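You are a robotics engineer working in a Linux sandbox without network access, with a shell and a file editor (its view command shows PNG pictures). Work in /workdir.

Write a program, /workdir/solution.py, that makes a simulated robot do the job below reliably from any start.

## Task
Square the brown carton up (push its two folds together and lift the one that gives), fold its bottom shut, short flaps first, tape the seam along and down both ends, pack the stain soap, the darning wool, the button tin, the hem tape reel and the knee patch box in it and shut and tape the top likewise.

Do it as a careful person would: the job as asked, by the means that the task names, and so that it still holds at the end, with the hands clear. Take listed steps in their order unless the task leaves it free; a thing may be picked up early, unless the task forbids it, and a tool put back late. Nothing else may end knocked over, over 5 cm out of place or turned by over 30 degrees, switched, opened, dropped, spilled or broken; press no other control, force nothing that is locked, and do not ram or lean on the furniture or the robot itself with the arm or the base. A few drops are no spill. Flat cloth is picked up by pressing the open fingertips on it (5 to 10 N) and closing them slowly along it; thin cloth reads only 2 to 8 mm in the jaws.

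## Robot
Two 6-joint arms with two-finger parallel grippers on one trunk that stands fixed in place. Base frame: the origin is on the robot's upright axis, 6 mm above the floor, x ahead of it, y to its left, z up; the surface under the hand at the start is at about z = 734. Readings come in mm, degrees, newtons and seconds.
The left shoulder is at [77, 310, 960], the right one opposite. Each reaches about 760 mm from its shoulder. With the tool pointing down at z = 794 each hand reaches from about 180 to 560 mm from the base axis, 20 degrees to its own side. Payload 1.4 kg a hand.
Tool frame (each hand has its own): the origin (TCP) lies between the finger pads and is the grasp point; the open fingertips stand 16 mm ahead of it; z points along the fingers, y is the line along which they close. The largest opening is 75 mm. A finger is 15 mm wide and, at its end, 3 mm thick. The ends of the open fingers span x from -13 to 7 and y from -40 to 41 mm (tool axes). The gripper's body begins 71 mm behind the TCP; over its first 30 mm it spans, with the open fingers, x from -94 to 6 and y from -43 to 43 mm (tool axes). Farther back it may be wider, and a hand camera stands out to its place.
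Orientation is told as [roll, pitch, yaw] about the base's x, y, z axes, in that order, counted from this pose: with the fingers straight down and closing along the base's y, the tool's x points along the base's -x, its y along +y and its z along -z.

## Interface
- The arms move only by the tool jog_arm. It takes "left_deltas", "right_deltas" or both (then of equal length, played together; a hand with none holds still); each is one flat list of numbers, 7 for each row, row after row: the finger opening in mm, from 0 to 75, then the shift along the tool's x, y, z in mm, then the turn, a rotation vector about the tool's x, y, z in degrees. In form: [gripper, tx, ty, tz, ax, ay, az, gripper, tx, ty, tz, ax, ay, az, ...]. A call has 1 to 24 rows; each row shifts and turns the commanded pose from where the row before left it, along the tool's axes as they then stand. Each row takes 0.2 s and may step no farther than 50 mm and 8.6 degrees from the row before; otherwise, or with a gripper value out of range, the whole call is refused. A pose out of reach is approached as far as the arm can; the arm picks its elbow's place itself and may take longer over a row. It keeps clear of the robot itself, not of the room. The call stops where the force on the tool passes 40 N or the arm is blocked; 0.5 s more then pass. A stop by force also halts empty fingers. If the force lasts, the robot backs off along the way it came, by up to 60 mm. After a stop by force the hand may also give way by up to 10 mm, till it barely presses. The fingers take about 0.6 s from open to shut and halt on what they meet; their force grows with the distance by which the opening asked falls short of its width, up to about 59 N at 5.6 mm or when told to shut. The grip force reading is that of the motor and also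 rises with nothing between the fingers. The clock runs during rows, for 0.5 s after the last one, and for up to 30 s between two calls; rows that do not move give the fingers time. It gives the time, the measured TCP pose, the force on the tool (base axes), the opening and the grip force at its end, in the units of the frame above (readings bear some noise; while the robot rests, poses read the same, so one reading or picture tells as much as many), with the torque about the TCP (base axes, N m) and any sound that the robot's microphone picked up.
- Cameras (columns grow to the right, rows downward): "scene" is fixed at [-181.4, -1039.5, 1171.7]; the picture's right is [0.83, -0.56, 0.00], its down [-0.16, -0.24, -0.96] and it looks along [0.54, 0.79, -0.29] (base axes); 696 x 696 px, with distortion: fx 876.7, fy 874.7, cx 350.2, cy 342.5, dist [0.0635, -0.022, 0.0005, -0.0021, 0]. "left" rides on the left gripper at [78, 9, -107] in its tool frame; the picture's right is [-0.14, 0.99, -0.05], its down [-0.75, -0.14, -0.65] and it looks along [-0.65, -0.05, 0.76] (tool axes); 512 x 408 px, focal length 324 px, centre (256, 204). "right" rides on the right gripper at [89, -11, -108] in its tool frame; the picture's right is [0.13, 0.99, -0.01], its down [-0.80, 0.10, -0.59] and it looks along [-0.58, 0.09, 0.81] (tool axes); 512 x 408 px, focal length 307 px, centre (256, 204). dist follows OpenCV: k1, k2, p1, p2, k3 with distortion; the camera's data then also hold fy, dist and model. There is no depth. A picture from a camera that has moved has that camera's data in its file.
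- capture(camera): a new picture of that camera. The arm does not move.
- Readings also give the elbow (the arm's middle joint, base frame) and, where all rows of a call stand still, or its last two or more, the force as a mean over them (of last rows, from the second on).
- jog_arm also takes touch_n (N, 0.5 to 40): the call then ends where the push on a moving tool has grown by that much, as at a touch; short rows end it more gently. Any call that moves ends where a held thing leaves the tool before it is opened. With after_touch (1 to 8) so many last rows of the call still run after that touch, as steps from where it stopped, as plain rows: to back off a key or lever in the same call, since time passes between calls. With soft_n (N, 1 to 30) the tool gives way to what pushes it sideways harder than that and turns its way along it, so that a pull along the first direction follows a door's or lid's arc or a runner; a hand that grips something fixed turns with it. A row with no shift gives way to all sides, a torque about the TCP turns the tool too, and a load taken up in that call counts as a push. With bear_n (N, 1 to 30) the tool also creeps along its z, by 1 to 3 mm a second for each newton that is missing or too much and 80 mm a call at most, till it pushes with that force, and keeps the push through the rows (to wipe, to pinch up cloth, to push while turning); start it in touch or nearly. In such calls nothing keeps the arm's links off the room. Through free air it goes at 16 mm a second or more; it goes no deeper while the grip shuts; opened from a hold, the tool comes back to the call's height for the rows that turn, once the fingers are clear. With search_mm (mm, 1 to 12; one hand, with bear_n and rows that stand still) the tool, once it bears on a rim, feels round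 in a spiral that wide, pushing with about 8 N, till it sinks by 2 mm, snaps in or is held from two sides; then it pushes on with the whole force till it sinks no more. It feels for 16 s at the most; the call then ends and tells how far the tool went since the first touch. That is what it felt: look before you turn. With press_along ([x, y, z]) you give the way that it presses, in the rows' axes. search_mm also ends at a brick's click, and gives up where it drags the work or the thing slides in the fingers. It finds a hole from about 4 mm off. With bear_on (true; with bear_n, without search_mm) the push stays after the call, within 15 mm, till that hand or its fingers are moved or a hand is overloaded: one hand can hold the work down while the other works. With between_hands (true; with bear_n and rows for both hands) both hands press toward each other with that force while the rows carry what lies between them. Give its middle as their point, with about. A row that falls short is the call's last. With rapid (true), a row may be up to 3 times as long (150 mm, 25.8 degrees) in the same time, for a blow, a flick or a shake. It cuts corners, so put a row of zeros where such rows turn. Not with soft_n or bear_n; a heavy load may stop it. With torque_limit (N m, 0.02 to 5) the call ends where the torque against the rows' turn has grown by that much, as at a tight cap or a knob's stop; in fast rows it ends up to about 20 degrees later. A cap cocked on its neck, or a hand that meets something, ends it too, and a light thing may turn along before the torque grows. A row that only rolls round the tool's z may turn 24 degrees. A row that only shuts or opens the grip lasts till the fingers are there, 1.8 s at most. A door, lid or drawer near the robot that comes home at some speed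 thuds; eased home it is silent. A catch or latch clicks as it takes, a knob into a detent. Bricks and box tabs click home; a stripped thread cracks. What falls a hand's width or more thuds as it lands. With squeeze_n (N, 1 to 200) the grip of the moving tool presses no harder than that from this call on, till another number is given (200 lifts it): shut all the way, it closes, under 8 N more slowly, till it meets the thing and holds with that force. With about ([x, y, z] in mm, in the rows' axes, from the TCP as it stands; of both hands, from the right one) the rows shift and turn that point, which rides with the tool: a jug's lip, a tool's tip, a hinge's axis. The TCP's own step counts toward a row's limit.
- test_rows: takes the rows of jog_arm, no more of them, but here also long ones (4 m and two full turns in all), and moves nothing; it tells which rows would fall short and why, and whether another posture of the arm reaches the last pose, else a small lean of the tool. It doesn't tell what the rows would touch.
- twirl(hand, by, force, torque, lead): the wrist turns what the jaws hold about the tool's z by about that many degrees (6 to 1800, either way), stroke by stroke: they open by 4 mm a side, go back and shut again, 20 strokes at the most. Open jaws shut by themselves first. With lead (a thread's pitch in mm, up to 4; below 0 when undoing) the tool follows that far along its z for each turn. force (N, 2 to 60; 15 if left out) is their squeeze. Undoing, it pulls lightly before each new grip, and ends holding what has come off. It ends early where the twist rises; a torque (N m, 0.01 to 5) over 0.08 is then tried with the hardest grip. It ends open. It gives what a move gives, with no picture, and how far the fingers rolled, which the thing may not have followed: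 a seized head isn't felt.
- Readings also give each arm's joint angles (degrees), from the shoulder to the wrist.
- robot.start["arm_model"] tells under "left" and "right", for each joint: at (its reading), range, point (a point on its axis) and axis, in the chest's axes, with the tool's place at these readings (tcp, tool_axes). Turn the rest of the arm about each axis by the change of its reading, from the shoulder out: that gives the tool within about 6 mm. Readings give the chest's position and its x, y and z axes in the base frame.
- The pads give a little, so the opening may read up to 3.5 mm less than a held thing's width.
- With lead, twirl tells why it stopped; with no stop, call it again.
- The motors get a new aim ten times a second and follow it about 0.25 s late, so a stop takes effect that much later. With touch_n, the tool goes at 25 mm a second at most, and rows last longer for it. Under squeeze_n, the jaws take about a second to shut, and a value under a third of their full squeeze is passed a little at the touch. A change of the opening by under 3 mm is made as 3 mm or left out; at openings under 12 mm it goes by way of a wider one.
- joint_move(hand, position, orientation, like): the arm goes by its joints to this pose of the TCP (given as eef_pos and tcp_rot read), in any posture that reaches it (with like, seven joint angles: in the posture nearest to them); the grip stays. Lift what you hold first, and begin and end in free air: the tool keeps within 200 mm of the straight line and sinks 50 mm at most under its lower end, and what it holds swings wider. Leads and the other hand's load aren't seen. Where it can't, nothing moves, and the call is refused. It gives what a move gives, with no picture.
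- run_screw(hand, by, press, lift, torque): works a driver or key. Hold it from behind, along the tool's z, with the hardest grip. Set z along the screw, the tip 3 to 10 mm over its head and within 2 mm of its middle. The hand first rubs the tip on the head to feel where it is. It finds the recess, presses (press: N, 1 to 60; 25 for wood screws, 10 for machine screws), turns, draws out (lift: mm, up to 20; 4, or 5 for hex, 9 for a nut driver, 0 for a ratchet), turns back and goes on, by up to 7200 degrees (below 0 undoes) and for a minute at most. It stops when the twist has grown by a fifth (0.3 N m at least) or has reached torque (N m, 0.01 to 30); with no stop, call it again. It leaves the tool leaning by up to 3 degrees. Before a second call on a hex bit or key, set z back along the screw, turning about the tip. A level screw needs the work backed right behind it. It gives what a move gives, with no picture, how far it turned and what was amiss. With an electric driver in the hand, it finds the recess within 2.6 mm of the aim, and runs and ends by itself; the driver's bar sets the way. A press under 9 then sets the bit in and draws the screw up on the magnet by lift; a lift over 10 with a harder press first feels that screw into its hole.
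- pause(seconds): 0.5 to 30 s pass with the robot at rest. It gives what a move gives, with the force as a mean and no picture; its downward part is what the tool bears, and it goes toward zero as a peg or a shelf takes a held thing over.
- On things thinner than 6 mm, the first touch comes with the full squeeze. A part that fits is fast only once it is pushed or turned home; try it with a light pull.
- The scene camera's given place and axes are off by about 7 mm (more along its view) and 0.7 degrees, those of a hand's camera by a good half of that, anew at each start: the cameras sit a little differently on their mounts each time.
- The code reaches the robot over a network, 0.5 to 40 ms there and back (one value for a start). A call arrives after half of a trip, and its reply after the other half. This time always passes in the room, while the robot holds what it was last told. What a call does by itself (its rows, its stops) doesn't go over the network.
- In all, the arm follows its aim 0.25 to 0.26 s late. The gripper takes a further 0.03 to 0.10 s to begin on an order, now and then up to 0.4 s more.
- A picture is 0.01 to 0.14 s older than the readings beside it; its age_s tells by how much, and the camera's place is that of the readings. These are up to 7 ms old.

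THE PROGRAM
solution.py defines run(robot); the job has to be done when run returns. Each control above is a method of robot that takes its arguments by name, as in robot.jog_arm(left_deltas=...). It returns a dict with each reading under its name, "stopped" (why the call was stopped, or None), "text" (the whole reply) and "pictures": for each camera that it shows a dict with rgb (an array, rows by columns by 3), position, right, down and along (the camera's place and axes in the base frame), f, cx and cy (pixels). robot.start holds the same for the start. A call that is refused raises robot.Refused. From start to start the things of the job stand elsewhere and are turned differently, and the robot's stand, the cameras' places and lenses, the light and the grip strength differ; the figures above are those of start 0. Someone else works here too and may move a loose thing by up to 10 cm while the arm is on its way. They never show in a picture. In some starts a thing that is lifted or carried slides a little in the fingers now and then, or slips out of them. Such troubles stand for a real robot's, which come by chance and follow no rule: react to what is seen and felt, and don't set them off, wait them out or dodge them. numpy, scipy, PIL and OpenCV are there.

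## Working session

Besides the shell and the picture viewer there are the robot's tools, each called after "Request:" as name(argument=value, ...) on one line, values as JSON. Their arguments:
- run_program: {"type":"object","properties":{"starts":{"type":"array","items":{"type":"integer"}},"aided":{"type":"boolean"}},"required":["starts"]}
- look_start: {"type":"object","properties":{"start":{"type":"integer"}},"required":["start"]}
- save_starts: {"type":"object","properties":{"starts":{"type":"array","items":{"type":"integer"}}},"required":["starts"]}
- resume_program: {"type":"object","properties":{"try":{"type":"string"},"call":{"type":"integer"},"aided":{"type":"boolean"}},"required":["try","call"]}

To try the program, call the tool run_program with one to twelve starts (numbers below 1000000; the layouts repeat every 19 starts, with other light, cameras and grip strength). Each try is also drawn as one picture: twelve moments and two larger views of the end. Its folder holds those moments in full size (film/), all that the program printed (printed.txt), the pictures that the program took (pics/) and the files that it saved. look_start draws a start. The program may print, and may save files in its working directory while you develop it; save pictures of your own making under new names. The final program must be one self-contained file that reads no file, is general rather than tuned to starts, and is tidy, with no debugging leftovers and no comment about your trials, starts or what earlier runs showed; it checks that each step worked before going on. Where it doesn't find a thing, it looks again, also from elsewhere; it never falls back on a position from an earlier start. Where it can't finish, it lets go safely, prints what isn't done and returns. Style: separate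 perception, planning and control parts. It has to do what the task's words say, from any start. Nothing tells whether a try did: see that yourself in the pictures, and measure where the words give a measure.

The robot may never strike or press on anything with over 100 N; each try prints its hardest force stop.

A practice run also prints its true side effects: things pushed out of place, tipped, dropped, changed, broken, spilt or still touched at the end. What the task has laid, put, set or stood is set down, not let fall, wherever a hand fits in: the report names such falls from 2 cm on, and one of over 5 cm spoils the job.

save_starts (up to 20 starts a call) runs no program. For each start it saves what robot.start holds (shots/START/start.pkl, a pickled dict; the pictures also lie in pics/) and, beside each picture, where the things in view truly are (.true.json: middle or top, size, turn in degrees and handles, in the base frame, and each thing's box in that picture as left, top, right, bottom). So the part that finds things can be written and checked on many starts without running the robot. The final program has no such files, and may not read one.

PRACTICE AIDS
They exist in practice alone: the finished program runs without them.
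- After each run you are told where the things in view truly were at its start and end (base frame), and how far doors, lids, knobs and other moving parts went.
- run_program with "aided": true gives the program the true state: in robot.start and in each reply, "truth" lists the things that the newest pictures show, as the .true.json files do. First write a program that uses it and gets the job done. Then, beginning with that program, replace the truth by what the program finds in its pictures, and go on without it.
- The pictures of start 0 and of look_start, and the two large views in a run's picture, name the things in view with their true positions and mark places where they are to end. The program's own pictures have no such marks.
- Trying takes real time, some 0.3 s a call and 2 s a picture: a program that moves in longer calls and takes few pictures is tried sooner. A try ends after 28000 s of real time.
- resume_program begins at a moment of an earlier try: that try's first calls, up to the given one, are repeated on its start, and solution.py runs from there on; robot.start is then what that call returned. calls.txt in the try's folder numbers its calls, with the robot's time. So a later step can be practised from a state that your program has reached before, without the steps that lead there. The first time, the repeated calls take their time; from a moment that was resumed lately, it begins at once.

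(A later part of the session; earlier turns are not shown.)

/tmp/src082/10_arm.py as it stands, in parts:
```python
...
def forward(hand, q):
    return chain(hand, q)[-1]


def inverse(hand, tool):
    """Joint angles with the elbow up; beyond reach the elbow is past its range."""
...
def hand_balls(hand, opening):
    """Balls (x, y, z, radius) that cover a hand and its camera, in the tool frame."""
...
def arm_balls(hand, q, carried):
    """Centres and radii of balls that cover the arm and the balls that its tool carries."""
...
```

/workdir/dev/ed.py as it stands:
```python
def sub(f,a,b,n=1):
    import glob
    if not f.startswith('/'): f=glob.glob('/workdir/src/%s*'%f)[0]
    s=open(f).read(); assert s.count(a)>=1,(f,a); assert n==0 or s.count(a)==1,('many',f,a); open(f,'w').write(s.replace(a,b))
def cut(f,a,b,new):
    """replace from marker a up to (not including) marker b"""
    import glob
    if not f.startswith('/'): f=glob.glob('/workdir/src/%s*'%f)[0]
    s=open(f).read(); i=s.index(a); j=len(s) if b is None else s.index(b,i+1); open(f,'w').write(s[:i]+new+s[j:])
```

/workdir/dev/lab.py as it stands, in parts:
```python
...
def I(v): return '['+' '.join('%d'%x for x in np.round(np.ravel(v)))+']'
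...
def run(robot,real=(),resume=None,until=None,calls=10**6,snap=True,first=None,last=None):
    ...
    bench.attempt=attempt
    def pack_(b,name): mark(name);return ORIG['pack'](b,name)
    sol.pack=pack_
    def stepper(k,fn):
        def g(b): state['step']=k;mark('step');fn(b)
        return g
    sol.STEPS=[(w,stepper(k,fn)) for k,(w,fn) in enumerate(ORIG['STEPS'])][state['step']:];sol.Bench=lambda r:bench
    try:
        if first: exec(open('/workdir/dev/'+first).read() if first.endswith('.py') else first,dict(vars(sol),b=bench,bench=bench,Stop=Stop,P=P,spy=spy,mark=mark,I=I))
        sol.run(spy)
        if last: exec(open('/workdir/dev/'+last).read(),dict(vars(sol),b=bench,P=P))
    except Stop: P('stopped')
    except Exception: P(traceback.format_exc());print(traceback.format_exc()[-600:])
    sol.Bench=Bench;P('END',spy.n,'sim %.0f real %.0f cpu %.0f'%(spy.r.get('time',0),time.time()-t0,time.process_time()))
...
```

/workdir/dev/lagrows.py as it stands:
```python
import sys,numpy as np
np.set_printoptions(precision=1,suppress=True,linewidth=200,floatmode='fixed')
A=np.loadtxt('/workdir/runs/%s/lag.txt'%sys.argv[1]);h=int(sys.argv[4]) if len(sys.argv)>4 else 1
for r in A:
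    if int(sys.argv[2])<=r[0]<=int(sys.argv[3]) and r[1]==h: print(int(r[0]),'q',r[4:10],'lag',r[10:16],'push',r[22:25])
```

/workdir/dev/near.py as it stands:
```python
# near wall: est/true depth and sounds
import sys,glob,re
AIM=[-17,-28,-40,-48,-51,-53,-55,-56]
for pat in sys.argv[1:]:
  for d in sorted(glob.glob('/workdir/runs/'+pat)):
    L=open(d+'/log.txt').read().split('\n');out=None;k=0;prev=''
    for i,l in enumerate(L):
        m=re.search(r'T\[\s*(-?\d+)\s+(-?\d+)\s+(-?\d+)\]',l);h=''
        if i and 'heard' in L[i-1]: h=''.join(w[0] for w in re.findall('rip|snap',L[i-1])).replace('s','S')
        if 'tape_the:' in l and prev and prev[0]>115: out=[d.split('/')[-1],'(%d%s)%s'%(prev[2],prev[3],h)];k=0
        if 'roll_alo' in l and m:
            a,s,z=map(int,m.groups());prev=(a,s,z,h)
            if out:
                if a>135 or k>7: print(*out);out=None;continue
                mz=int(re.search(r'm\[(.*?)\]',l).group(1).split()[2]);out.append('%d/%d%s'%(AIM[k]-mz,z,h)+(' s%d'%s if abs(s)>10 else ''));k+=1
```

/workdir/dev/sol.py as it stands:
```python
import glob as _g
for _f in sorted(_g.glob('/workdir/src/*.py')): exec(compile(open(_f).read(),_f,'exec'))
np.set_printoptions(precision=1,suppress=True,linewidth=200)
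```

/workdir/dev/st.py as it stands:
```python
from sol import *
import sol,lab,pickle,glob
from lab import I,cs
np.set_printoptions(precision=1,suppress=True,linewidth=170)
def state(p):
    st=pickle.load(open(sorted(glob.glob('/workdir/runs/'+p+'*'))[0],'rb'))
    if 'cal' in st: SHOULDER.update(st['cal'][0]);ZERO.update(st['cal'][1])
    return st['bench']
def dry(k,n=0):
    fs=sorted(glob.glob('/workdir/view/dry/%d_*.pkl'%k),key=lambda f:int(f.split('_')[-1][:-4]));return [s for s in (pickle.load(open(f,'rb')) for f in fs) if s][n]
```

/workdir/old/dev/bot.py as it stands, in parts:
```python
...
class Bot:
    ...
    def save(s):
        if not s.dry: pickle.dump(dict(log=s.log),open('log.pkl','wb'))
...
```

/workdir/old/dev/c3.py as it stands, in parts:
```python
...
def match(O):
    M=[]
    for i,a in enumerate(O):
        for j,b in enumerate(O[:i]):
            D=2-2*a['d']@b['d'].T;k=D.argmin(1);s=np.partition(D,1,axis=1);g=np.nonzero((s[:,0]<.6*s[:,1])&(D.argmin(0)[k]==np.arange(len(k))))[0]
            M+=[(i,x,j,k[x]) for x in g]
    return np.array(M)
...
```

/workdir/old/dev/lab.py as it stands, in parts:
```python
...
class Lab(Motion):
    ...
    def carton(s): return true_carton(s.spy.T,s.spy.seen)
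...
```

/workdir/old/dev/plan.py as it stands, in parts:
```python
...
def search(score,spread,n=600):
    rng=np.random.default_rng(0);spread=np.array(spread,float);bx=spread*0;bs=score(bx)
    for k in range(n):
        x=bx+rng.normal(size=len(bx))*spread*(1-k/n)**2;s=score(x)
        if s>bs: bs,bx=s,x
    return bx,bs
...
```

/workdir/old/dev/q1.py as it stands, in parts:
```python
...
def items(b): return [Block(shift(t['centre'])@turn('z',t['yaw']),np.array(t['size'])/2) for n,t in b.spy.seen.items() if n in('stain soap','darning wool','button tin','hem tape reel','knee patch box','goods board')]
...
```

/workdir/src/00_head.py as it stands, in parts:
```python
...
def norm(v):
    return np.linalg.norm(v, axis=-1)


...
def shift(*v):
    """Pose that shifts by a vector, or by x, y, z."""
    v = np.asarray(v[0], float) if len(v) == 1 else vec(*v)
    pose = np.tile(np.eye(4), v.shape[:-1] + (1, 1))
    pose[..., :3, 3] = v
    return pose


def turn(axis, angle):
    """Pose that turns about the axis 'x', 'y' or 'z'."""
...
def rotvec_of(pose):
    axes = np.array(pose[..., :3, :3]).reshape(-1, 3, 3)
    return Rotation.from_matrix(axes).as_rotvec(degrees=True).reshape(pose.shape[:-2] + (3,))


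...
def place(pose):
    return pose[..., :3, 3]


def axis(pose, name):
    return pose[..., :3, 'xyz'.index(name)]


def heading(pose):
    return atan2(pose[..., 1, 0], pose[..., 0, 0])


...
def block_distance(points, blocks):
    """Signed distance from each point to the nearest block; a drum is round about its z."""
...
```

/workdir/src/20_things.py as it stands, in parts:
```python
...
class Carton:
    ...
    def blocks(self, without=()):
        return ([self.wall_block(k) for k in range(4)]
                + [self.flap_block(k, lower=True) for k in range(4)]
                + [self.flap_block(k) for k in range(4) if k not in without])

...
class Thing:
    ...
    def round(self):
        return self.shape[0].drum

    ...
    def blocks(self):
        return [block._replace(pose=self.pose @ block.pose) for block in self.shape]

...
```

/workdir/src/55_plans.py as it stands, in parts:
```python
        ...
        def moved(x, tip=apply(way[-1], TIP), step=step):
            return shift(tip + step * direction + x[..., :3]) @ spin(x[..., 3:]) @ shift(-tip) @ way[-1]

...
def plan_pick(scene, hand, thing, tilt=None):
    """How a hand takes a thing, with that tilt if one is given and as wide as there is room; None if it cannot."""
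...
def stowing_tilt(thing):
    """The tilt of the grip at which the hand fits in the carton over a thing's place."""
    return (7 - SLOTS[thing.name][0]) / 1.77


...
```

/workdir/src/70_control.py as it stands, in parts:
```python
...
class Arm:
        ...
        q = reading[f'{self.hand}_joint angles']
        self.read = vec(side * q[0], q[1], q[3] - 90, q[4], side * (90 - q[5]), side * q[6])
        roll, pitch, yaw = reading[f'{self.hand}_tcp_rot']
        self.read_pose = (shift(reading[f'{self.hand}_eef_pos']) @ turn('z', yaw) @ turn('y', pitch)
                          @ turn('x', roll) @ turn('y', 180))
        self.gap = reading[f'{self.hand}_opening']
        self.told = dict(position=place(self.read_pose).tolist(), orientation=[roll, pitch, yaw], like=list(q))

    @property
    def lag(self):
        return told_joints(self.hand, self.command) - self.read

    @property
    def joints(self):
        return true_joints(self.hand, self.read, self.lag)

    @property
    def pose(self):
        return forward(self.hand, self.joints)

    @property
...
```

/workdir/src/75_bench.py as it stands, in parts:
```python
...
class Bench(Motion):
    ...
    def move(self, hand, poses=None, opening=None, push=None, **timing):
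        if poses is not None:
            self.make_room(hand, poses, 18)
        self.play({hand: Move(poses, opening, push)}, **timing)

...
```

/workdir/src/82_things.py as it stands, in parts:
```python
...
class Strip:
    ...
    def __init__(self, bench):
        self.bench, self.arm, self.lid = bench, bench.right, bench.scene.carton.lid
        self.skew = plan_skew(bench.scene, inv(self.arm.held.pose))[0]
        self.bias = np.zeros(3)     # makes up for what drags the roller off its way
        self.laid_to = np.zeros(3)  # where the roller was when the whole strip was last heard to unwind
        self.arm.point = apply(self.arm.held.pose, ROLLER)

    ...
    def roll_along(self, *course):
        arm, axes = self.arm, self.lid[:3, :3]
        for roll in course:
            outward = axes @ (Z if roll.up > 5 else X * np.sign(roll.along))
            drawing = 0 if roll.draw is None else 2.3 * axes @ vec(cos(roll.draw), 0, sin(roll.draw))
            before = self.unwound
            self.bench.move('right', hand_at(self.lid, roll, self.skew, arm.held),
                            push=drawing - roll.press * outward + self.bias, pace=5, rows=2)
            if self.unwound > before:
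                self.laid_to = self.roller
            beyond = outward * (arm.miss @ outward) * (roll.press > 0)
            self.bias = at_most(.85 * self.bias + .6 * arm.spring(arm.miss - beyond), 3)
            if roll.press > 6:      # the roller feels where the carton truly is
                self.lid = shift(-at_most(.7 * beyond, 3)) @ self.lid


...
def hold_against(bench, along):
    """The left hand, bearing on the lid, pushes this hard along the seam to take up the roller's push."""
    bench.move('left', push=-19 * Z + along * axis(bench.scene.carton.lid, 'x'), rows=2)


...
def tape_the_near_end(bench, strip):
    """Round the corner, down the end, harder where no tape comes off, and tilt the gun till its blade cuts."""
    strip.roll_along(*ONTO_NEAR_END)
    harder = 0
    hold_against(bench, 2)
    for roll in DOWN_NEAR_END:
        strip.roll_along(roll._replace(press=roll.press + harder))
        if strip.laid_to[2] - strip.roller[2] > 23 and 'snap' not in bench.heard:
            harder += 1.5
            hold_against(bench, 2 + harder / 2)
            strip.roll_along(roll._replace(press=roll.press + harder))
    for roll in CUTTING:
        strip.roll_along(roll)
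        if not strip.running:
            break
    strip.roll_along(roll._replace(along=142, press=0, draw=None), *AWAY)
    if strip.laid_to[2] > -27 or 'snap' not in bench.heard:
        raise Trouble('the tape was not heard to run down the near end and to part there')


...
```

```bash
cd /workdir; dev/show 115_start226 425 530 170 | cut -c1-190
```

```text
425 back_off:70 R[414 -324 846] m[-2 2 0] F[0 1 0] g0
427 go:48 R[313 -258 1013] m[-1 0 0] F[0 0 1] g75
429 go:48 L[281 55 1012] m[0 -1 -1] F[0 0 -1] g75
431 == find_carton C[443 -172 796] y-7 t179 sq88 u[90 90 90 90] 
      true C[447 -172 801] y-7 t180 sq88 u[90 90 90 90]
MARK 431 step
MARK 431 slide_the_carton
432 go:48 C[447 -172 801] y173 sq92 u[0 1 0 0] R[440 -253 932] m[-1 4 0] F[0 0 -2] g40
434 == still_there C[445 -174 795] y173 t1 sq92 u[0 0 0 0] 
      true C[447 -172 801] y173 sq92 u[0 1 0 0]
435 slide_th:121 R[438 -251 897] m[1 3 -1] F[0 0 -1] g40
436 pinch:165 C[448 -173 801] y172 sq92 u[0 -1 0 0] R[439 -250 896] m[0 1 1] F[0 0 0] g3
438 slide_th:123 C[426 -214 801] y96 sq92 u[0 -1 0 0] R[348 -226 898] m[1 2 -1] F[0 0 0] g3
439 unpinch:170 R[348 -226 897] m[1 2 -1] F[0 0 0] g40
440 slide_th:125 R[353 -225 932] m[-4 1 0] F[-1 0 1] g40
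442 go:48 R[294 -296 1014] m[0 1 -1] F[0 0 0] g75
444 == find_carton C[415 -216 797] y94 t1 sq95 u[1 4 -1 -6] 
      true C[426 -214 801] y96 sq92 u[0 -1 0 0]
MARK 444 stain soap
445 go:48 C[426 -215 801] y96 sq92 u[0 -1 0 0] L[472 63 895] m[4 -5 1] F[0 -1 1] g75
446 == find_thing [547 27 765] y26 
      true [552 26 769] y26
448 go:48 L[553 31 837] m[0 -1 -1] F[0 0 1] g71
449 == still_there [548 26 760] y25 
      true [552 26 769] y26
450 take:14 L[552 31 795] m[1 -2 1] F[-1 0 2] g71
451 take:15 L[556 30 796] m[-2 -1 0] F[-1 0 2] g71
452 take:16 L[555 28 760] m[-2 1 1] F[0 0 1] g71
453 take:17 L[555 29 758] m[-1 -1 3] F[-1 0 2] g71
454 take:22 L[554 28 759] m[0 1 3] F[-1 0 2] g46
455 take:29 L[555 29 758] m[-2 0 7] F[-2 1 3] g46 held[3 -1 5]
456 take:29 L[554 30 758] m[0 -1 11] F[-2 1 4] g46 held[3 -1 5]
457 take:30 L[552 29 834] m[1 0 2] F[-1 0 2] g45 held[3 1 4]
459 go:48 L[500 49 834] m[3 -2 4] F[0 0 1] g45 held[3 -1 4]
460 lay_down:36 L[500 49 794] m[2 -2 4] F[0 0 0] g45 held[4 -1 3]
461 lay_down:38 L[504 46 760] m[-1 1 3] F[0 0 1] g45 held[6 0 4]
462 lay_down:40 L[505 46 760] m[-2 1 3] F[0 0 -3] g45 held[4 0 4]
463 lay_down:47 L[505 46 760] m[-2 0 0] F[0 0 0] g45 held[4 0 4]
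464 lay_down:49 L[507 46 760] m[-4 1 0] F[0 0 0] g63
465 lay_down:50 L[504 49 837] m[-2 -3 1] F[0 0 -1] g63
MARK 465 stain soap
466 go:48 L[435 79 902] m[1 2 -1] F[0 1 -1] g75
467 == find_thing [505 52 765] y-79 
      true [509 53 769] y-80
469 park:51 C[426 -214 801] y96 sq92 u[0 -1 0 0] L[317 323 1074] m[1 0 -1] F[0 0 0] g75
471 go:48 R[505 47 833] m[-1 2 -1] F[1 1 -2] g71
472 == still_there [505 52 761] y-80 
      true [509 53 769] y-80
473 take:14 R[508 47 791] m[-3 2 1] F[0 1 -1] g71
474 take:15 R[506 51 792] m[0 -1 0] F[1 2 -5] g71
475 take:16 R[510 70 771] m[-4 -20 -14] F[0 -1 -6] g70
476 take:17 R[508 69 770] m[-2 -20 -13] F[-1 -4 -5] g70
!! Setback: the fingers did not get round the stain soap.
477 back_off:66 R[510 69 771] m[-2 1 -1] F[0 0 -1] g70
478 back_off:70 R[513 52 830] m[-4 3 -2] F[0 1 -2] g71
480 go:48 R[272 -304 1009] m[9 4 3] F[1 1 1] g74
481 go:48 L[265 25 1011] m[1 2 0] F[0 0 0] g75
483 == find_carton C[421 -215 796] y96 t1 sq92 u[1 0 -1 -2] 
      true C[426 -214 801] y96 sq92 u[0 -1 0 0]
484 go:48 C[426 -215 801] y96 sq92 u[0 -1 0 0] L[439 78 897] m[-1 1 1] F[0 0 0] g75
485 == find_thing [507 59 765] y-75 
      true [512 58 769] y-75
486 go:48 L[391 32 904] m[1 0 2] F[0 0 -1] g75
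487 == find_thing [454 -4 770] y-37 
      true [458 -5 775] y-37
488 go:48 L[302 48 900] m[0 2 1] F[0 1 -1] g75
489 == find_thing [359 2 765] y-3 
      true [363 1 768] y-4
490 go:48 C[426 -214 801] y96 sq92 u[0 -1 0 0] L[388 137 898] m[0 -2 1] F[0 -1 1] g75
491 == find_thing [457 112 766] y-6 
      true [461 111 769] y-6
492 go:48 L[307 114 896] m[0 3 3] F[0 1 -1] g75
493 == find_thing None 
      true [378 88 766] y0
494 go:48 L[236 112 935] m[0 7 3] F[-1 2 1] g75
495 == find_thing [374 88 761] y-2 
      true [378 88 766] y0
MARK 495 stain soap
496 go:48 C[426 -215 801] y96 sq92 u[0 -1 0 0] L[438 85 897] m[2 0 1] F[1 0 0] g75
497 == find_thing [507 59 765] y-75 
      true [512 58 769] y-75
498 go:48 L[506 56 834] m[3 -3 1] F[0 0 1] g71
499 == still_there [508 58 760] y-75 
      true [512 58 769] y-75
500 take:14 L[507 56 794] m[2 -3 1] F[0 0 1] g71
501 take:15 L[509 54 792] m[0 -1 2] F[0 0 2] g71
502 take:16 L[513 54 761] m[-3 0 -2] F[0 -1 -1] g71
503 take:17 L[510 53 758] m[-1 1 1] F[0 0 1] g71
504 take:22 L[508 54 757] m[1 -1 3] F[-1 1 2] g47
505 take:29 L[509 54 756] m[0 0 8] F[-1 1 3] g45 held[4 -1 4]
506 take:29 L[504 56 758] m[5 -3 11] F[0 1 3] g45 held[3 -1 4]
507 take:30 L[507 56 832] m[2 -3 3] F[0 0 1] g45 held[2 -1 4]
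508 go:48 L[500 47 835] m[3 0 1] F[0 0 1] g45 held[2 -1 4]
509 lay_down:36 L[497 48 791] m[6 -1 5] F[0 0 2] g45 held[4 0 5]
510 lay_down:38 L[503 44 760] m[-1 3 1] F[0 1 2] g45 held[5 -1 4]
511 lay_down:40 L[503 45 756] m[0 1 5] F[0 1 -1] g45 held[4 -1 4]
512 lay_down:47 L[503 44 756] m[0 3 0] F[0 0 1] g45 held[4 0 4]
513 lay_down:49 L[503 45 757] m[-1 2 -1] F[1 0 1] g63
514 lay_down:50 L[502 46 836] m[1 1 0] F[0 1 2] g63
MARK 514 stain soap
515 go:48 L[434 76 901] m[-1 0 0] F[0 0 0] g74
516 == find_thing [502 48 765] y-80 
      true [506 49 769] y-79
518 park:51 C[426 -214 801] y96 sq92 u[0 -1 0 0] L[317 322 1075] m[1 1 -2] F[1 0 -1] g74
520 go:48 R[506 49 832] m[-4 2 0] F[0 2 -3] g74
521 == still_there [503 47 761] y-79 
      true [506 49 769] y-79
522 take:14 R[505 43 791] m[-2 3 1] F[0 1 -2] g74
523 take:15 R[504 47 793] m[-1 -1 -1] F[0 2 -3] g74
524 take:16 R[512 60 772] m[-9 -15 -15] F[0 1 -5] g74
525 take:17 R[516 63 770] m[-13 -17 -13] F[-1 -1 -7] g73
!! Setback: the fingers did not get round the stain soap.
526 back_off:66 R[516 62 769] m[0 1 1] F[0 0 0] g74
527 back_off:70 R[519 50 829] m[-3 1 0] F[0 1 -1] g74
529 go:48 R[277 -302 1011] m[11 3 3] F[2 0 -1] g74
530 go:48 L[270 19 1007] m[1 -3 1] F[0 0 0] g74
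```

```bash
cd /workdir; for s in 215 228 229 234; do echo == $s; grep -B8 "was blocked.*\]" runs/115_start$s/log.txt | grep "hold_aga\|blocked" | cut -c1-100; done; cat > dev/hold.py <<'E'
# left hand beside the seam: lag of the joints and distance command-measured
import sys,glob,re
from st import *
for pat in sys.argv[1:]:
  for d in sorted(glob.glob('/workdir/runs/'+pat)):
    L=open(d+'/log.txt').read().split('\n');A=np.loadtxt(d+'/lag.txt');A={int(r[0]):r for r in A if r[1]==0}
    for i,l in enumerate(L):
        if re.match(r'\d+ (tape_the|hold_aga|hold_the).* L\[.* F\[\S+ \S+ -(1[5-9]|2\d)\] g',l):
            n=int(l.split()[0]);r=A[n];q,lag=r[4:10],r[10:16];D=inv(forward('left',q))@forward('left',q+lag)
            if int(l.split(' g')[1].split()[0])<5: print(d.split('/')[-1][:3],d[-3:],n,'q',q.round(),'lag',lag,'dist %.0f ang %.0f'%(norm(place(D)),norm(rotvec_of(D))),re.search(r'm\[.*?\]',l).group())
        if 'was blocked' in l and '#' in l: print('   BLOCKED',l[:10])
E
dev/py dev/hold.py '115_start21[57]' '115_start22[89]' '115_start234' '113_start22[0-3]'
```

```text
== 215
867 hold_aga:131 L[518 -138 864] m[-3 7 -16] F[-2 0 -21] g0
  # 869 ['heard: rip', 'stopped in row 2 (left hand): the arm was blocked (hand on something outside
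== 228
374 hold_aga:131 L[491 -139 920] m[0 9 -13] F[-3 2 -20] g0
  # 376 ['stopped in row 2 (left hand): the arm was blocked (hand on something outside); the command
456 hold_aga:131 L[490 -139 920] m[0 11 -13] F[-2 1 -20] g0
  # 458 ['stopped in row 2 (left hand): the arm was blocked (hand on something outside); the command
== 229
347 hold_aga:131 L[495 -151 934] m[-1 7 -13] F[-1 -1 -22] g0
349 hold_aga:131 L[489 -156 936] m[5 13 -14] F[-1 0 -21] g0
  # 352 ['stopped in row 2 (left hand): the arm was blocked (hand on something outside); the command
== 234
  # 343 ['stopped in row 2 (left hand): the arm was blocked (hand on something outside); the command
  # 422 ['stopped in row 2 (left hand): the arm was blocked (hand on something outside); the command
1029 hold_aga:131 L[518 -111 863] m[-4 9 -16] F[-3 1 -20] g0
  # 1031 ['stopped in row 2 (left hand): the arm was blocked (hand on something outside); the comman
1117 hold_aga:131 L[520 -107 862] m[-6 5 -15] F[-2 0 -21] g0
  # 1119 ['stopped in row 2 (left hand): the arm was blocked (hand on something outside); the comman
115 215 325 q [-40.  48. -28.  20. -15.  13.] lag [ 0.4  9.3  6.3 20.4  1.8 -0. ] dist 203 ang 36 m[-9 4 -19]
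115 215 341 q [-40.  49. -28.  20. -16.  13.] lag [-0.2  9.2  6.5 22.3  1.4 -0.5] dist 208 ang 38 m[-6 6 -16]
115 215 851 q [-39.  52. -17.   5. -12.  10.] lag [ 0.3  9.6  5.2 20.5  1.3 -0.2] dist 206 ang 35 m[-6 4 -17]
115 215 867 q [-39.  52. -17.   5. -14.  10.] lag [-0.4  9.7  5.4 22.6  1.  -0.6] dist 216 ang 38 m[-3 7 -16]
   BLOCKED   # 869 ['
115 215 940 q [-39.  53. -18.   5. -12.  10.] lag [ 0.3  9.3  6.  20.1  1.  -0.1] dist 209 ang 35 m[-8 5 -19]
115 215 956 q [-40.  53. -18.   5. -14.  11.] lag [-0.3  9.6  6.5 22.3  1.1 -0.6] dist 222 ang 39 m[-4 9 -18]
115 217 332 q [-41.  47. -25.  12. -16.  13.] lag [ 0.2  8.2  7.2 20.1  2.9  0.3] dist 206 ang 36 m[-9 7 -10]
115 217 348 q [-41.  47. -25.  12. -17.  13.] lag [-0.5  8.3  7.5 21.9  2.1  0.1] dist 215 ang 38 m[-8 7 -10]
115 217 843 q [-41.  44.  -2.  -9. -10.   7.] lag [ 0.4  7.9  6.  21.4  2.1  0.6] dist 204 ang 35 m[-2 13 -10]
115 217 859 q [-41.  44.  -2.  -9. -11.   7.] lag [-0.3  8.1  6.4 23.1  1.2  0.1] dist 214 ang 38 m[-1 13 -10]
115 217 861 q [-42.  44.  -2.  -9. -12.   7.] lag [-0.3  8.1  6.5 23.6  1.6 -0. ] dist 217 ang 38 m[3 17 -11]
115 228 358 q [-43.  37.  -4.  -1. -10.   6.] lag [ 0.5  8.8  4.9 21.9  1.6  0.1] dist 200 ang 36 m[-3 7 -12]
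115 228 374 q [-43.  37.  -4.  -1. -11.   6.] lag [-0.1  9.   5.4 23.7  0.7 -0.1] dist 210 ang 38 m[0 9 -13]
   BLOCKED   # 376 ['
115 228 440 q [-43.  37.  -4.  -1.  -9.   6.] lag [ 0.5  8.3  5.9 20.9  1.5  0.4] dist 200 ang 35 m[-3 8 -12]
115 228 456 q [-44.  37.  -4.  -1. -10.   6.] lag [-0.1  8.6  6.3 22.9  0.7  0.1] dist 211 ang 38 m[0 11 -13]
   BLOCKED   # 458 ['
115 228 522 q [-43.  37.  -5.  -0. -10.   5.] lag [ 0.7  8.5  5.9 20.7  1.8  0.8] dist 200 ang 35 m[0 9 -12]
115 228 538 q [-44.  37.  -5.  -0. -10.   5.] lag [ 0.   8.8  6.3 22.6  0.5  0.5] dist 211 ang 38 m[2 12 -13]
115 228 1055 q [-41.  48.  -6.  -9. -12.   7.] lag [ 0.6  8.8  5.6 19.9  2.3  0.5] dist 205 ang 34 m[-1 4 -11]
115 228 1071 q [-41.  48.  -6.  -9. -13.   7.] lag [-0.   9.   5.9 21.5  1.6  0.2] dist 215 ang 36 m[2 7 -12]
115 229 331 q [-41.  43. -19.  14. -12.   8.] lag [ 0.2  9.1  6.  19.9  1.3  0.4] dist 198 ang 35 m[-6 3 -14]
115 229 347 q [-42.  43. -19.  14. -14.   8.] lag [-0.5  9.2  6.3 22.   1.4  0. ] dist 206 ang 37 m[-1 7 -13]
115 229 349 q [-42.  43. -19.  14. -15.   8.] lag [-0.2  9.3  6.4 22.6  1.6 -0.1] dist 209 ang 38 m[5 13 -14]
   BLOCKED   # 352 ['
115 229 428 q [-42.  43. -18.  13. -12.   8.] lag [ 0.5  8.9  6.1 20.5  1.4  0.5] dist 200 ang 35 m[-5 7 -16]
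115 229 444 q [-42.  43. -18.  13. -13.   8.] lag [-0.2  9.2  6.4 22.6  1.   0. ] dist 211 ang 38 m[-2 10 -16]
115 229 937 q [-38.  44.  -3.  -4. -13.   8.] lag [ 0.2  8.4  6.8 19.   1.6  0.4] dist 201 ang 34 m[-7 3 -15]
115 229 953 q [-38.  44.  -2.  -4. -15.   8.] lag [-0.5  8.5  7.  20.6  1.4  0. ] dist 209 ang 36 m[-3 6 -15]
115 234 327 q [-39.  49. -28.  20. -16.  13.] lag [ 0.6  9.8  5.3 21.5  2.2  0.3] dist 204 ang 37 m[-8 7 -18]
   BLOCKED   # 343 ['
115 234 406 q [-39.  49. -28.  19. -16.  14.] lag [ 0.5  9.5  5.9 21.3  1.8  0.2] dist 204 ang 37 m[-10 6 -18]
   BLOCKED   # 422 ['
115 234 484 q [-39.  48. -28.  21. -15.  14.] lag [ 0.5  9.1  6.8 19.4  1.8  0.1] dist 201 ang 35 m[-8 5 -16]
115 234 500 q [-40.  48. -28.  21. -16.  14.] lag [-0.1  9.3  7.1 21.6  1.3 -0.4] dist 210 ang 38 m[-6 6 -16]
115 234 1013 q [-37.  48.  -8.   0. -12.  11.] lag [ 0.7  9.1  5.1 21.9  1.3  0.1] dist 204 ang 36 m[-8 5 -17]
115 234 1029 q [-37.  48.  -8.   0. -14.  11.] lag [ 0.   9.1  5.4 23.6  0.8 -0.4] dist 212 ang 38 m[-4 9 -16]
   BLOCKED   # 1031 [
115 234 1101 q [-37.  48.  -8.   1. -12.  11.] lag [ 0.4  9.1  5.7 20.5  1.  -0.1] dist 204 ang 35 m[-9 2 -17]
115 234 1117 q [-37.  48.  -8.   1. -13.  11.] lag [-0.2  9.2  6.1 22.4  0.6 -0.6] dist 214 ang 38 m[-6 5 -15]
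   BLOCKED   # 1119 [
115 234 1181 q [-37.  47.  -8.   0. -12.  11.] lag [ 0.5  9.3  5.2 21.   1.2  0. ] dist 204 ang 35 m[-7 3 -18]
115 234 1197 q [-37.  48.  -8.   0. -13.  11.] lag [-0.1  9.3  5.5 23.1  0.7 -0.5] dist 212 ang 38 m[-4 6 -14]
113 220 346 q [-41.  44. -17.  10. -16.  12.] lag [ 0.4  8.4  6.8 19.7  1.9  0.5] dist 200 ang 35 m[-7 5 -10]
113 220 362 q [-41.  44. -17.  10. -17.  12.] lag [-0.   8.6  7.1 21.7  1.4  0.2] dist 210 ang 37 m[-3 9 -13]
113 220 871 q [-39.  41.   5. -10. -10.   8.] lag [ 0.   8.1  6.4 19.5  0.9  0.5] dist 198 ang 34 m[-7 1 -12]
113 220 887 q [-39.  41.   5. -10. -12.   8.] lag [-0.5  8.4  6.6 21.   0.7  0.2] dist 207 ang 36 m[-2 5 -12]
113 221 354 q [-40.  40. -11.   4. -12.   7.] lag [ 0.3  8.5  6.4 20.2  1.4  0.5] dist 202 ang 35 m[-5 6 -13]
113 221 370 q [-40.  40. -11.   4. -13.   7.] lag [-0.3  8.7  6.8 22.3  0.6  0.1] dist 213 ang 38 m[-3 9 -13]
113 221 866 q [-39.  50.  -9.  -7. -12.   7.] lag [ 0.6  9.1  5.5 20.1  1.2  1.2] dist 208 ang 35 m[-5 4 -11]
113 221 882 q [-39.  50.  -9.  -7. -14.   7.] lag [ 0.   9.4  5.9 22.3  0.7  0.9] dist 222 ang 37 m[-1 9 -12]
113 222 333 q [-40.  41. -12.   2. -15.   9.] lag [ 0.3  8.7  6.1 19.9  2.4  0.3] dist 203 ang 35 m[-5 5 -12]
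113 222 349 q [-40.  41. -12.   2. -16.   9.] lag [-0.3  9.   6.5 21.9  1.6 -0. ] dist 213 ang 37 m[-2 7 -12]
113 222 844 q [-39.  46.  -2. -12. -13.   7.] lag [ 0.7  8.8  5.8 19.2  1.9  0.4] dist 204 ang 34 m[-1 3 -10]
113 222 860 q [-39.  46.  -2. -12. -14.   7.] lag [ 0.4  9.1  6.1 20.9  0.8  0.1] dist 215 ang 36 m[3 7 -11]
113 223 337 q [-38.  48. -26.  16. -23.  15.] lag [ 0.6  9.   5.8 20.7  3.2  0.4] dist 198 ang 36 m[-7 7 -13]
113 223 353 q [-38.  48. -26.  17. -24.  15.] lag [ 0.2  9.1  6.  22.4  2.2 -0. ] dist 204 ang 38 m[-4 10 -13]
113 223 839 q [-39.  51. -15.   2. -18.  10.] lag [ 0.6  9.2  5.9 19.2  1.9  0.3] dist 205 ang 34 m[-5 3 -13]
113 223 855 q [-39.  51. -15.   2. -19.  10.] lag [ 0.2  9.3  6.2 21.   1.3 -0.1] dist 212 ang 37 m[1 8 -12]
```

```bash
cd /workdir; cat > /tmp/t2.py <<'E'
import sys,glob,re,numpy as np,collections
from st import *
out=collections.defaultdict(list)
for d in sorted(glob.glob('/workdir/runs/11[35]_*')):
    L={int(l.split()[0]):l.split()[1] for l in open(d+'/log.txt') if re.match(r'\d+ [a-z_]+:\d+',l)}
    A=np.loadtxt(d+'/lag.txt')
    for r in A:
        n=int(r[0]);h='left' if r[1]==0 else 'right'
        if abs(r[13])>14 and n in L:
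            D=inv(forward(h,r[4:10]))@forward(h,r[4:10]+r[10:16])
            out[d.split('/')[-1][:3],h,L[n]].append((abs(r[13]),norm(place(D)),abs(r[11])))
for k,v in sorted(out.items()):
    v=np.array(v);print(k,len(v),'lag4 med %.1f max %.1f'%(np.median(v[:,0]),v[:,0].max()),'dist med %.0f max %.0f'%(np.median(v[:,1]),v[:,1].max()),'lag2 max %.1f'%v[:,2].max())
E
dev/py /tmp/t2.py; sed -i "s/'tape_the:' in l and prev and prev\[0\]>115:/('tape_the:' in l or 'hold_aga' in l) and prev and prev[0]>115 and not out:/; s/out.append('%d\/%d%s'%(AIM\[k\]-mz,z,h)/out.append('%d%s'%(z,h)/; s/k>7/k>12/" dev/near.py; sed -i "s/^        if 'roll_alo' in l and m:/        elif 'hold_aga' in l and out: out.append('+'+h)\n        if 'Setback' in l and out: print(*out,'SETBACK');out=None;prev=''\n&/" dev/near.py; python3 dev/near.py '115_*'
```

```text
('113', 'left', 'hold_the:119') 23 lag4 med 16.0 max 18.8 dist med 189 max 200 lag2 max 9.7
('113', 'left', 'pin_the_:18') 3 lag4 med 14.1 max 14.6 dist med 137 max 147 lag2 max 6.7
('113', 'left', 'tape_the:130') 19 lag4 med 15.7 max 17.6 dist med 185 max 194 lag2 max 9.5
('113', 'left', 'tape_the:135') 23 lag4 med 16.2 max 18.9 dist med 190 max 200 lag2 max 9.6
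('113', 'left', 'tape_the:157') 23 lag4 med 19.7 max 21.4 dist med 201 max 210 lag2 max 9.4
('113', 'left', 'tape_the:166') 23 lag4 med 21.7 max 22.9 dist med 210 max 222 lag2 max 9.5
('113', 'right', 'roll_alo:99') 3 lag4 med 14.5 max 14.6 dist med 39 max 45 lag2 max 1.8
('115', 'left', 'hold_aga:131') 97 lag4 med 18.8 max 23.7 dist med 199 max 222 lag2 max 9.9
('115', 'left', 'hold_the:122') 8 lag4 med 14.7 max 16.2 dist med 159 max 165 lag2 max 8.1
('115', 'left', 'hold_the:123') 31 lag4 med 18.2 max 21.4 dist med 196 max 208 lag2 max 10.0
('115', 'left', 'pin_the_:18') 5 lag4 med 14.9 max 15.2 dist med 152 max 158 lag2 max 6.7
('115', 'left', 'tape_the:166') 31 lag4 med 20.3 max 21.9 dist med 203 max 210 lag2 max 9.8
('115', 'right', 'roll_alo:103') 11 lag4 med 14.8 max 17.5 dist med 24 max 48 lag2 max 2.8
115_start215 (-26) -29r -39 -51r -56 -59S -38 s-15
115_start215 (-18) -21 +r SETBACK
115_start215 (-20) -25r -36 -48r -59Sr -61S
115_start217 (-28) -31r -36 -51r -60 -59S
115_start217 (-15) -15 + -17 -25r -38 -49r -57SrS
115_start223 (-21) -25r -35 -44r -50 -54S
115_start223 (-19) -22r -33 -44r -51 -52S
115_start226 (-19) -26r -34 -49r -56 -58S
115_start227 (-17) -20r -31 -42r -48 -52S
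115_start227 (-16) -20r -29 -40r -49 -53SrSrS
115_start228 (-21) -25 + SETBACK
115_start228 (-19) -23 + SETBACK
115_start228 (-18) -22r -33 -43r -51 -54S
115_start228 (-18) -23r -33 -44r -51 -53SrS
115_start229 (-16) -21 +r -22 -31 + SETBACK
115_start229 (-16) -20r -28 -40 -47r -54S
115_start229 (-16) -22r -32 -43r -50 -52S
115_start230 (-24) -24 +r -25 -34 + -34 -43r -50 -58S
115_start230 (-18) -22r -33 -44r -52 -53SrS
115_start231 (-22) -24r -34 -44r -55 -62S
115_start231 (-22) -25r -34 -47r -53Sr -59S
115_start232 (-21) -24r -34 -43r -51 -54S
115_start232 (-12) -17 + -19r -28r -36 -49r -52 -53S
115_start233 (-21) -24r -34 -45r -54 -53S
115_start233 (-13) -17 + -19r -27 -44r -51 -55SrS
115_start234 (-28) SETBACK
115_start234 (-26) SETBACK
115_start234 (-25) -29r -37 -49r -58 -60S -45
115_start234 (-24) -28 + SETBACK
115_start234 (-21) -23 + SETBACK
115_start234 (-22) -24r -33 -47r -53Sr -54 -55S
```

```bash
cd /workdir; cat > /tmp/e4.py <<'E'
import sys;sys.path.insert(0,'/workdir/dev')
from ed import *
sub('82',"""            hold_against(bench, 2 + harder / 2)
""","")
sub('82',"""    bench.move('left', push=-19 * Z + along * axis(bench.scene.carton.lid, 'x'), rows=2)
""","""    down = 19 - max(along, 0)       # its wrist bears no more
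    bench.move('left', push=along * axis(bench.scene.carton.lid, 'x') - down * Z, rows=2)
""")
sub('82',"""    @property
    def unwound(self):
        return self.bench.heard.partition('snap')[0].count('rip')

""","")
sub('82',"""            before = self.unwound
""","")
sub('82',"""            if self.unwound > before:
                self.laid_to = self.roller
""","""            rips = self.bench.heard.partition('snap')[0].count('rip')
            if rips != self.rips:
                self.rips, self.laid_to = rips, self.roller
""")
sub('82',"""        self.laid_to = np.zeros(3)  # where the roller was when the whole strip was last heard to unwind
""","""        self.rips = 0               # how often the tape was heard to unwind before it parted
        self.laid_to = np.zeros(3)  # where the roller was at the last of these
""")
E
python3 /tmp/e4.py; sed -n '/^def plan_putting_back/,$p' src/55_plans.py | tail -n +10; grep -n "BUT_PADS" src/*.py | head -3; grep -n "^def room" -A8 src/55_plans.py;  grep -n "^def way_out" -A22 src/55_plans.py; grep -n "^def best_of" -A18 src/*.py | cut -d- -f3-
```

```text
def stretch(hand, tools):
    """How far the elbow is opened beyond where the arm moves true."""
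    return over(-inverse(hand, tools)[..., 2], 28)


def plan_pick(scene, hand, thing, tilt=None):
    """How a hand takes a thing, with that tilt if one is given and as wide as there is room; None if it cannot."""
    def askew(x):
        return wrap(x[..., 2], 180) * (not thing.round)

    def grip(x):
        spun = x[..., 2] - askew(x) + np.clip(askew(x), -most_askew, most_askew)
        return turn('z', spun), grip_on(thing, x[..., 0] if tilt is None else tilt + 0 * x[..., 0])

    def tool(x):
        spun, held = grip(x)
        return thing.pose @ spun @ turn('x', x[..., 1]) @ held

    def score(space, x):
        cost = np.abs(x[:, :2]) @ (.03, .25) + over(np.abs(x[:, :2]), (35, 12)).sum(1) + .12 * stretch(hand, tool(x))
        return space.least(tool(x), shift(0, 0, 30) @ tool(x), enough=6) - cost - .01 * most_askew * np.abs(askew(x))

    outside = not scene.holds(thing)
    most_askew = 0 if outside else 16       # the walls leave the hand little room to turn
    for spare, berth, needed in ((26, BERTH, 1), (20, BERTH, 0), (15, BERTH, -3), (20, BERTH / 3, 0), (15, 0, -3)):
        opening = min(thing.width + spare, 75)
        space = room(scene, hand, opening, without=thing.name).besides(widened(scene.carton.blocks(), berth * outside))
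        space.floor -= 10
        space.blocks = [block for block in space.blocks if block.paint != 'wood']
        x, best = best_of(partial(score, space), (15, 6, 120))
        if space.ease(tool(x)) > needed and best > -10:
            strained = stretch(hand, tool(x)) > 12 or abs(x[1]) > 6 or berth < BERTH
            first, *further = (35, 40) if outside else OUT_OF_CARTON
            way = np.r_[[tool(x)], way_out(space, shift(first * Z) @ tool(x), Z, further)]
            return Pick(hand, way, grip(x)[1], opening, strained and outside)
    return None


def stowing_tilt(thing):
    """The tilt of the grip at which the hand fits in the carton over a thing's place."""
    return (7 - SLOTS[thing.name][0]) / 1.77


def plan_stowing(scene, held):
    """The right hand's way from the held thing's place in the carton up into the open."""
    carton, (along, across, up) = scene.carton, SLOTS[held.name]
    bottom = carton.pose @ turn('z', 180 * (carton.pose[0, 1] < 0)) @ shift(0, 0, 6 - HEIGHT / 2)
    slot = bottom @ shift(along, across, up + held.half[2])
    shaft = [Block(block.pose @ shift(0, 60, 0), block.half + (0, 60, 0))
             for k in range(4) for block in (carton.wall_block(k), carton.flap_block(k))]
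    space = replace(room(scene, 'right', held.width, BUT_TIPS), blocks=shaft)
    beside = [block for block in scene.blocks(held.name) if block.pose[2, 3] + block.half[2] > slot[2, 3]]
    balls = held.balls()

    def tool(x):
        return slot @ shift(x[..., 2], x[..., 3], 0) @ resting(held, x[..., 0], x[..., 1]) @ inv(held.pose)

    def score(x):
        free = (block_distance(apply(tool(x), balls[:, :3]), beside) - balls[:, 3]).min(1)
        cost = .1 * np.abs(x).sum(1) + over(np.abs(x), (10, 10, 10, 5)).sum(1)
        return space.least(tool(x), enough=10) - over(9, free) - cost

    x = settle(score, (6, 3, 4, 3), (0, 0, 0, 0), f'put the {held.name} in the carton', -15, rounds=7)
    return way_out(space, tool(x), Z, OUT_OF_CARTON)


def plan_handing_on(scene, thing, tilt):
    """A pick, and the way up from a free place where the thing can be left for the right hand to take well."""
    giver = 'right' if scene.holds(thing) else 'left'
    tray, pick = scene.things[TRAY], plan_pick(scene, giver, thing)
    if pick is None:
        raise Trouble(f'the {thing.name} is out of reach')
    others = [block for block in scene.blocks(thing.name) if block.paint != 'wood']
    footprint = list(product((-1, -.5, 0, .5, 1), (-1, 0, 1), [0])) * thing.half

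    def spot(x):
        flat = shift(x[..., 0], x[..., 1], 0) @ turn('z', x[..., 2])
        outside = (np.abs(apply(inv(tray.pose) @ flat, CORNERS * thing.half)[..., :2]) - tray.half[:2]).max(-1)
        on_tray = outside.max(-1) < 0
        margin = np.where(on_tray, 8 - outside.max(-1), outside.min(-1))
        return shift(0, 0, scene.floor + on_tray * 2 * tray.half[2] + thing.half[2]) @ flat, margin

    def giving(x):
        return spot(x)[0] @ resting(thing, x[..., 3], x[..., 4]) @ pick.grip

    def score(own, right, x):
        there, margin = spot(x)
        grips = [there @ turn('z', spun) @ grip_on(thing, tilt) for spun in (0, 180)]
        taking = [right.least(tools, enough=10) - .3 * stretch('right', tools) for tools in grips]
        free = block_distance(apply(there, footprint), own.blocks).min(1) - 8
        ease = np.min([own.least(giving(x)), np.max(taking, 0), margin, free], 0)
        return ease - over(350, x[:, 0]) - .3 * np.abs(x[:, 3:]).sum(1) - .1 * stretch(giver, giving(x))

    def option(berth):
        blocks = others + widened(scene.carton.blocks(), berth)
        spaces = [Space(hand, hand_balls(hand, 72), scene.floor - 10, blocks) for hand in (giver, 'right')]
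        x, best = best_of(partial(score, *spaces), (70, 70, 120, 3, 3), vec(420, 10, 0, 0, 0), count=1000)
        return best + berth / 2 * (best > -1), spaces[0], x

    best, space, x = max(map(option, (BERTH, BERTH / 3)), key=lambda found: found[0])
    if best < -5:
        raise Trouble(f'no place was found to hand the {thing.name} on')
    return pick, way_out(space, giving(x), Z, (35, 40))
src/55_plans.py:6:WHOLE_FINGERS, BUT_TIPS, BUT_PADS = 20, 0, -30
src/55_plans.py:94:    space = room(scene, 'left', 0, BUT_PADS).besides([*scene.carton.blocks(), Block(BODY[0].pose, BODY[0].half + 10)])
src/55_plans.py:109:    space = room(scene, 'right', WIDE_FORK, BUT_PADS)
9:def room(scene, hand, opening, keep=WHOLE_FINGERS, without=None):
10-    """Space of a hand at work, without the carton; keep tells how much of the fingers must stay clear."""
11-    balls = hand_balls(hand, opening)
12-    return Space(hand, balls[balls[:, 2] < keep], scene.floor, scene.blocks(without))
13-
14-
15-def settle(score, spread, start, what, at_least=-6, **search):
16-    x, best = best_of(score, spread, np.array(start, float), **search)
17-    if best < at_least:
68:def way_out(space, pose, direction, steps):
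69-    """Poses, one after another, that draw the fingertips away in a direction, turning the hand as needed."""
70-    way = [pose]
71-    for step in steps:
72-        def moved(x, tip=apply(way[-1], TIP), step=step):
73-            return shift(tip + step * direction + x[..., :3]) @ spin(x[..., 3:]) @ shift(-tip) @ way[-1]
74-
75-        def score(x):
76-            cost = .15 * norm(x[:, :3]) + .2 * norm(x[:, 3:]) + np.abs(x[:, :3] @ direction)
77-            return space.ease(moved(x), 10) - cost
78-
79-        way.append(moved(best_of(score, vec(1, 1, 1, .5, .5, .5) * step / 5, rounds=6, count=80)[0]))
80-    return np.array(way)
81-
82-
83-# ============================================================== planning: the carton
84-
85-FORK, WIDE_FORK = 45, 70
86-LEDGE_CORNER = vec(5, -3, 16)
87-OUTER_TIP, INNER_TIP = TIP - Y * WIDE_FORK / 2, TIP + Y * (FORK / 2 + 1.5)
88-DOWN = frame(0 * Z, -Z, -Y)
89-PLANTED_TO = 50
90-
src/00_head.py:162:def best_of(score, spread, start=0, rounds=8, count=120):
    """Parameters with the highest score, and that score, by a narrowing random search."""
    rng = np.random.default_rng(0)
    spread = np.array(spread, float)
    kept = np.atleast_2d(start + 0 * spread)
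    for k in range(rounds):
        size = count * (3 if k == 0 else 1)
        trials = kept[rng.integers(len(kept), size=size)] + rng.normal(size=(size, len(spread))) * spread * .62**k
        trials = np.r_[kept, trials]
        scores = score(trials)
        kept = trials[np.argsort(-scores)[:rounds + 1 - k]]
    return kept[0], scores.max()


class Trouble(Exception):
    """A step that could not be done."""
```

```bash
cd /workdir; cat > /tmp/t3.py <<'E'
from st import *
b=state('115_start226/s_0465');sc=b['scene']
for n,t in sc.things.items(): print(n,I(place(t.pose)),round(heading(t.pose)),t.half if hasattr(t,'half') else '')
soap=sc.things['stain soap'];soap=soap.moved(shift(505,52,soap.pose[2,3])@turn('z',-79));sc.things['stain soap']=soap
p=plan_pick(sc,'right',soap,stowing_tilt(soap));print(p.strained,p.opening)
for T in p.way:
    q=inverse('right',T);print('tool',I(place(T)),'z',axis(T,'z').round(2).tolist(),'x',axis(T,'x').round(2).tolist(),'q',q)
    c,r=arm_balls('right',q,hand_balls('right',p.opening))
    for n,t in list(sc.things.items())+[('carton',sc.carton)]:
        D=block_distance(c,t.blocks())-r
        if D.min()<40: print('   ',n,'%.0f'%D.min(),D.argmin(),I(c[D.argmin()]))
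E
dev/py /tmp/t3.py; python3 dev/lagrows.py 115_start226 470 478; ls runs/115_start226/pics | sed -n '75,100p' | tr '\n' ' '; dev/show 115_start233 470 484 170 | cut -c1-150
```

```text
tray [453 54 747] -6 [145.  95.   3.]
tape gun [397 -630 776] -25 [60. 54. 29.]
stain soap [504 53 766] -80 [37.5 22.5 14. ]
darning wool [456 -2 770] -37 [40. 25. 20.]
button tin [359 4 764] -4 [27.  27.  13.5]
hem tape reel [457 112 764] -6 [25. 25. 14.]
knee patch box [374 89 761] 0 [35.  22.5 11. ]
True 71.0
tool [505 52 775] z [-0.02, 0.18, -0.98] x [-0.19, 0.97, 0.18] q [ 32.7  73.5 -53.5  62.7   8.  109.8]
    tray 10 5 [469 44 764]
    stain soap 10 5 [469 44 764]
    darning wool 5 6 [469 36 788]
    hem tape reel 40 5 [469 44 764]
    carton 30 10 [490 -49 839]
tool [505 52 810] z [-0.02, 0.18, -0.98] x [-0.19, 0.97, 0.18] q [ 32.7  72.4 -59.1  69.5   8.  109.8]
    stain soap 19 5 [469 44 799]
    darning wool 18 5 [469 44 799]
    carton 32 10 [490 -49 874]
tool [504 53 851] z [0.03, 0.24, -0.97] x [-0.28, 0.93, 0.23] q [ 32.1  63.4 -49.3  64.    9.8 104.7]
    carton 29 10 [494 -54 906]
471 q [ 32.6  64.5 -53.2  67.4   8.1 104.5] lag [ 0.7  1.3 -0.0  0.3  1.0  0.9] push [0.0 0.0 0.0]
473 q [ 32.5  72.9 -60.8  70.1   8.3 109.9] lag [ 0.6  1.6 -0.9  1.3  1.1  1.0] push [0.0 0.0 0.0]
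474 q [ 32.8  74.8 -64.9  72.5   8.7 109.8] lag [ 0.5 -0.3  3.2 -1.0  1.2  1.0] push [-0.3  0.3  0.0]
475 q [ 33.0  73.7 -56.0  61.3  12.3 111.0] lag [ 0.3  1.9  2.3  0.9 -2.4 -0.2] push [-0.3  0.3  0.0]
476 q [ 32.7  73.2 -54.7  61.0  12.2 111.0] lag [-0.5  2.9  1.4  4.1 -5.0 -0.4] push [-0.6 -2.4 -1.0]
477 q [ 32.9  73.0 -54.7  60.5  12.9 111.5] lag [ 0.5  1.6  0.7 -0.9  0.9  0.4] push [0.0 0.0 0.0]
478 q [ 30.5  65.4 -52.7  64.4  14.2 103.6] lag [-0.1 -2.5  1.4  1.0  1.0 -0.8] push [0.0 0.0 0.0]
145_left.json 145_left.png 146_right.json 146_right.png 150_left.json 150_left.png 151_right.json 151_right.png 179_left.json 179_left.png 180_right.json 180_right.png 183_left.json 183_left.png 184_right.json 184_right.png 198_left.json 198_left.png 199_right.json 199_right.png 201_left.json 201_left.png 202_right.json 202_right.png 226_left.json 226_left.png 471 go:48 R[437 -196 919] m[2 1 3] F[0 0 1] g73
472 == find_thing [457 -216 761] y-84 
      true [462 -216 763] y-85
MARK 472 darning wool
474 park:51 C[430 -221 796] y95 sq92 u[0 -1 0 0] R[292 -406 1066] m[3 -1 2] F[0 0 -1] g73
475 go:48 C[430 -222 796] y95 sq92 u[0 -1 0 0] L[400 148 901] m[0 -1 1] F[0 -1 1] g75
476 == find_thing [447 122 765] y-29 
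      true [451 122 769] y-29
477 go:48 L[452 122 838] m[-2 -1 1] F[0 0 -2] g75
478 == still_there [448 122 760] y-30 
      true [451 122 769] y-29
479 take:14 L[450 121 798] m[0 0 1] F[0 0 -2] g75
480 take:15 L[450 121 798] m[0 -1 1] F[0 0 -2] g75
481 take:16 L[449 121 784] m[1 0 -20] F[1 0 -10] g74
482 take:17 L[450 120 785] m[0 1 -21] F[1 0 -13] g74
!! Setback: the fingers did not get round the darning wool.
483 back_off:66 L[450 122 785] m[0 -2 0] F[0 0 1] g74
484 back_off:70 L[454 119 845] m[-3 1 0] F[0 0 -1] g75
```

```bash
cd /workdir; ls runs/115_start226/pics | grep "^4[67][0-9]_.*png\|^52[0-9].*png"; python3 - <<'E'
from PIL import Image
import glob
fs=[glob.glob('/workdir/runs/115_start226/pics/%s*.png'%n)[0] for n in ('467','472')]
W=Image.new('RGB',(1536,612))
for i,f in enumerate(fs): W.paste(Image.open(f).resize((768,612),Image.LANCZOS),(768*i,0))
W.save('/workdir/view/a.png')
E
```

```text
524_right.pngTraceback (most recent call last):
  File "<stdin>", line 3, in <module>
IndexError: list index out of range
```

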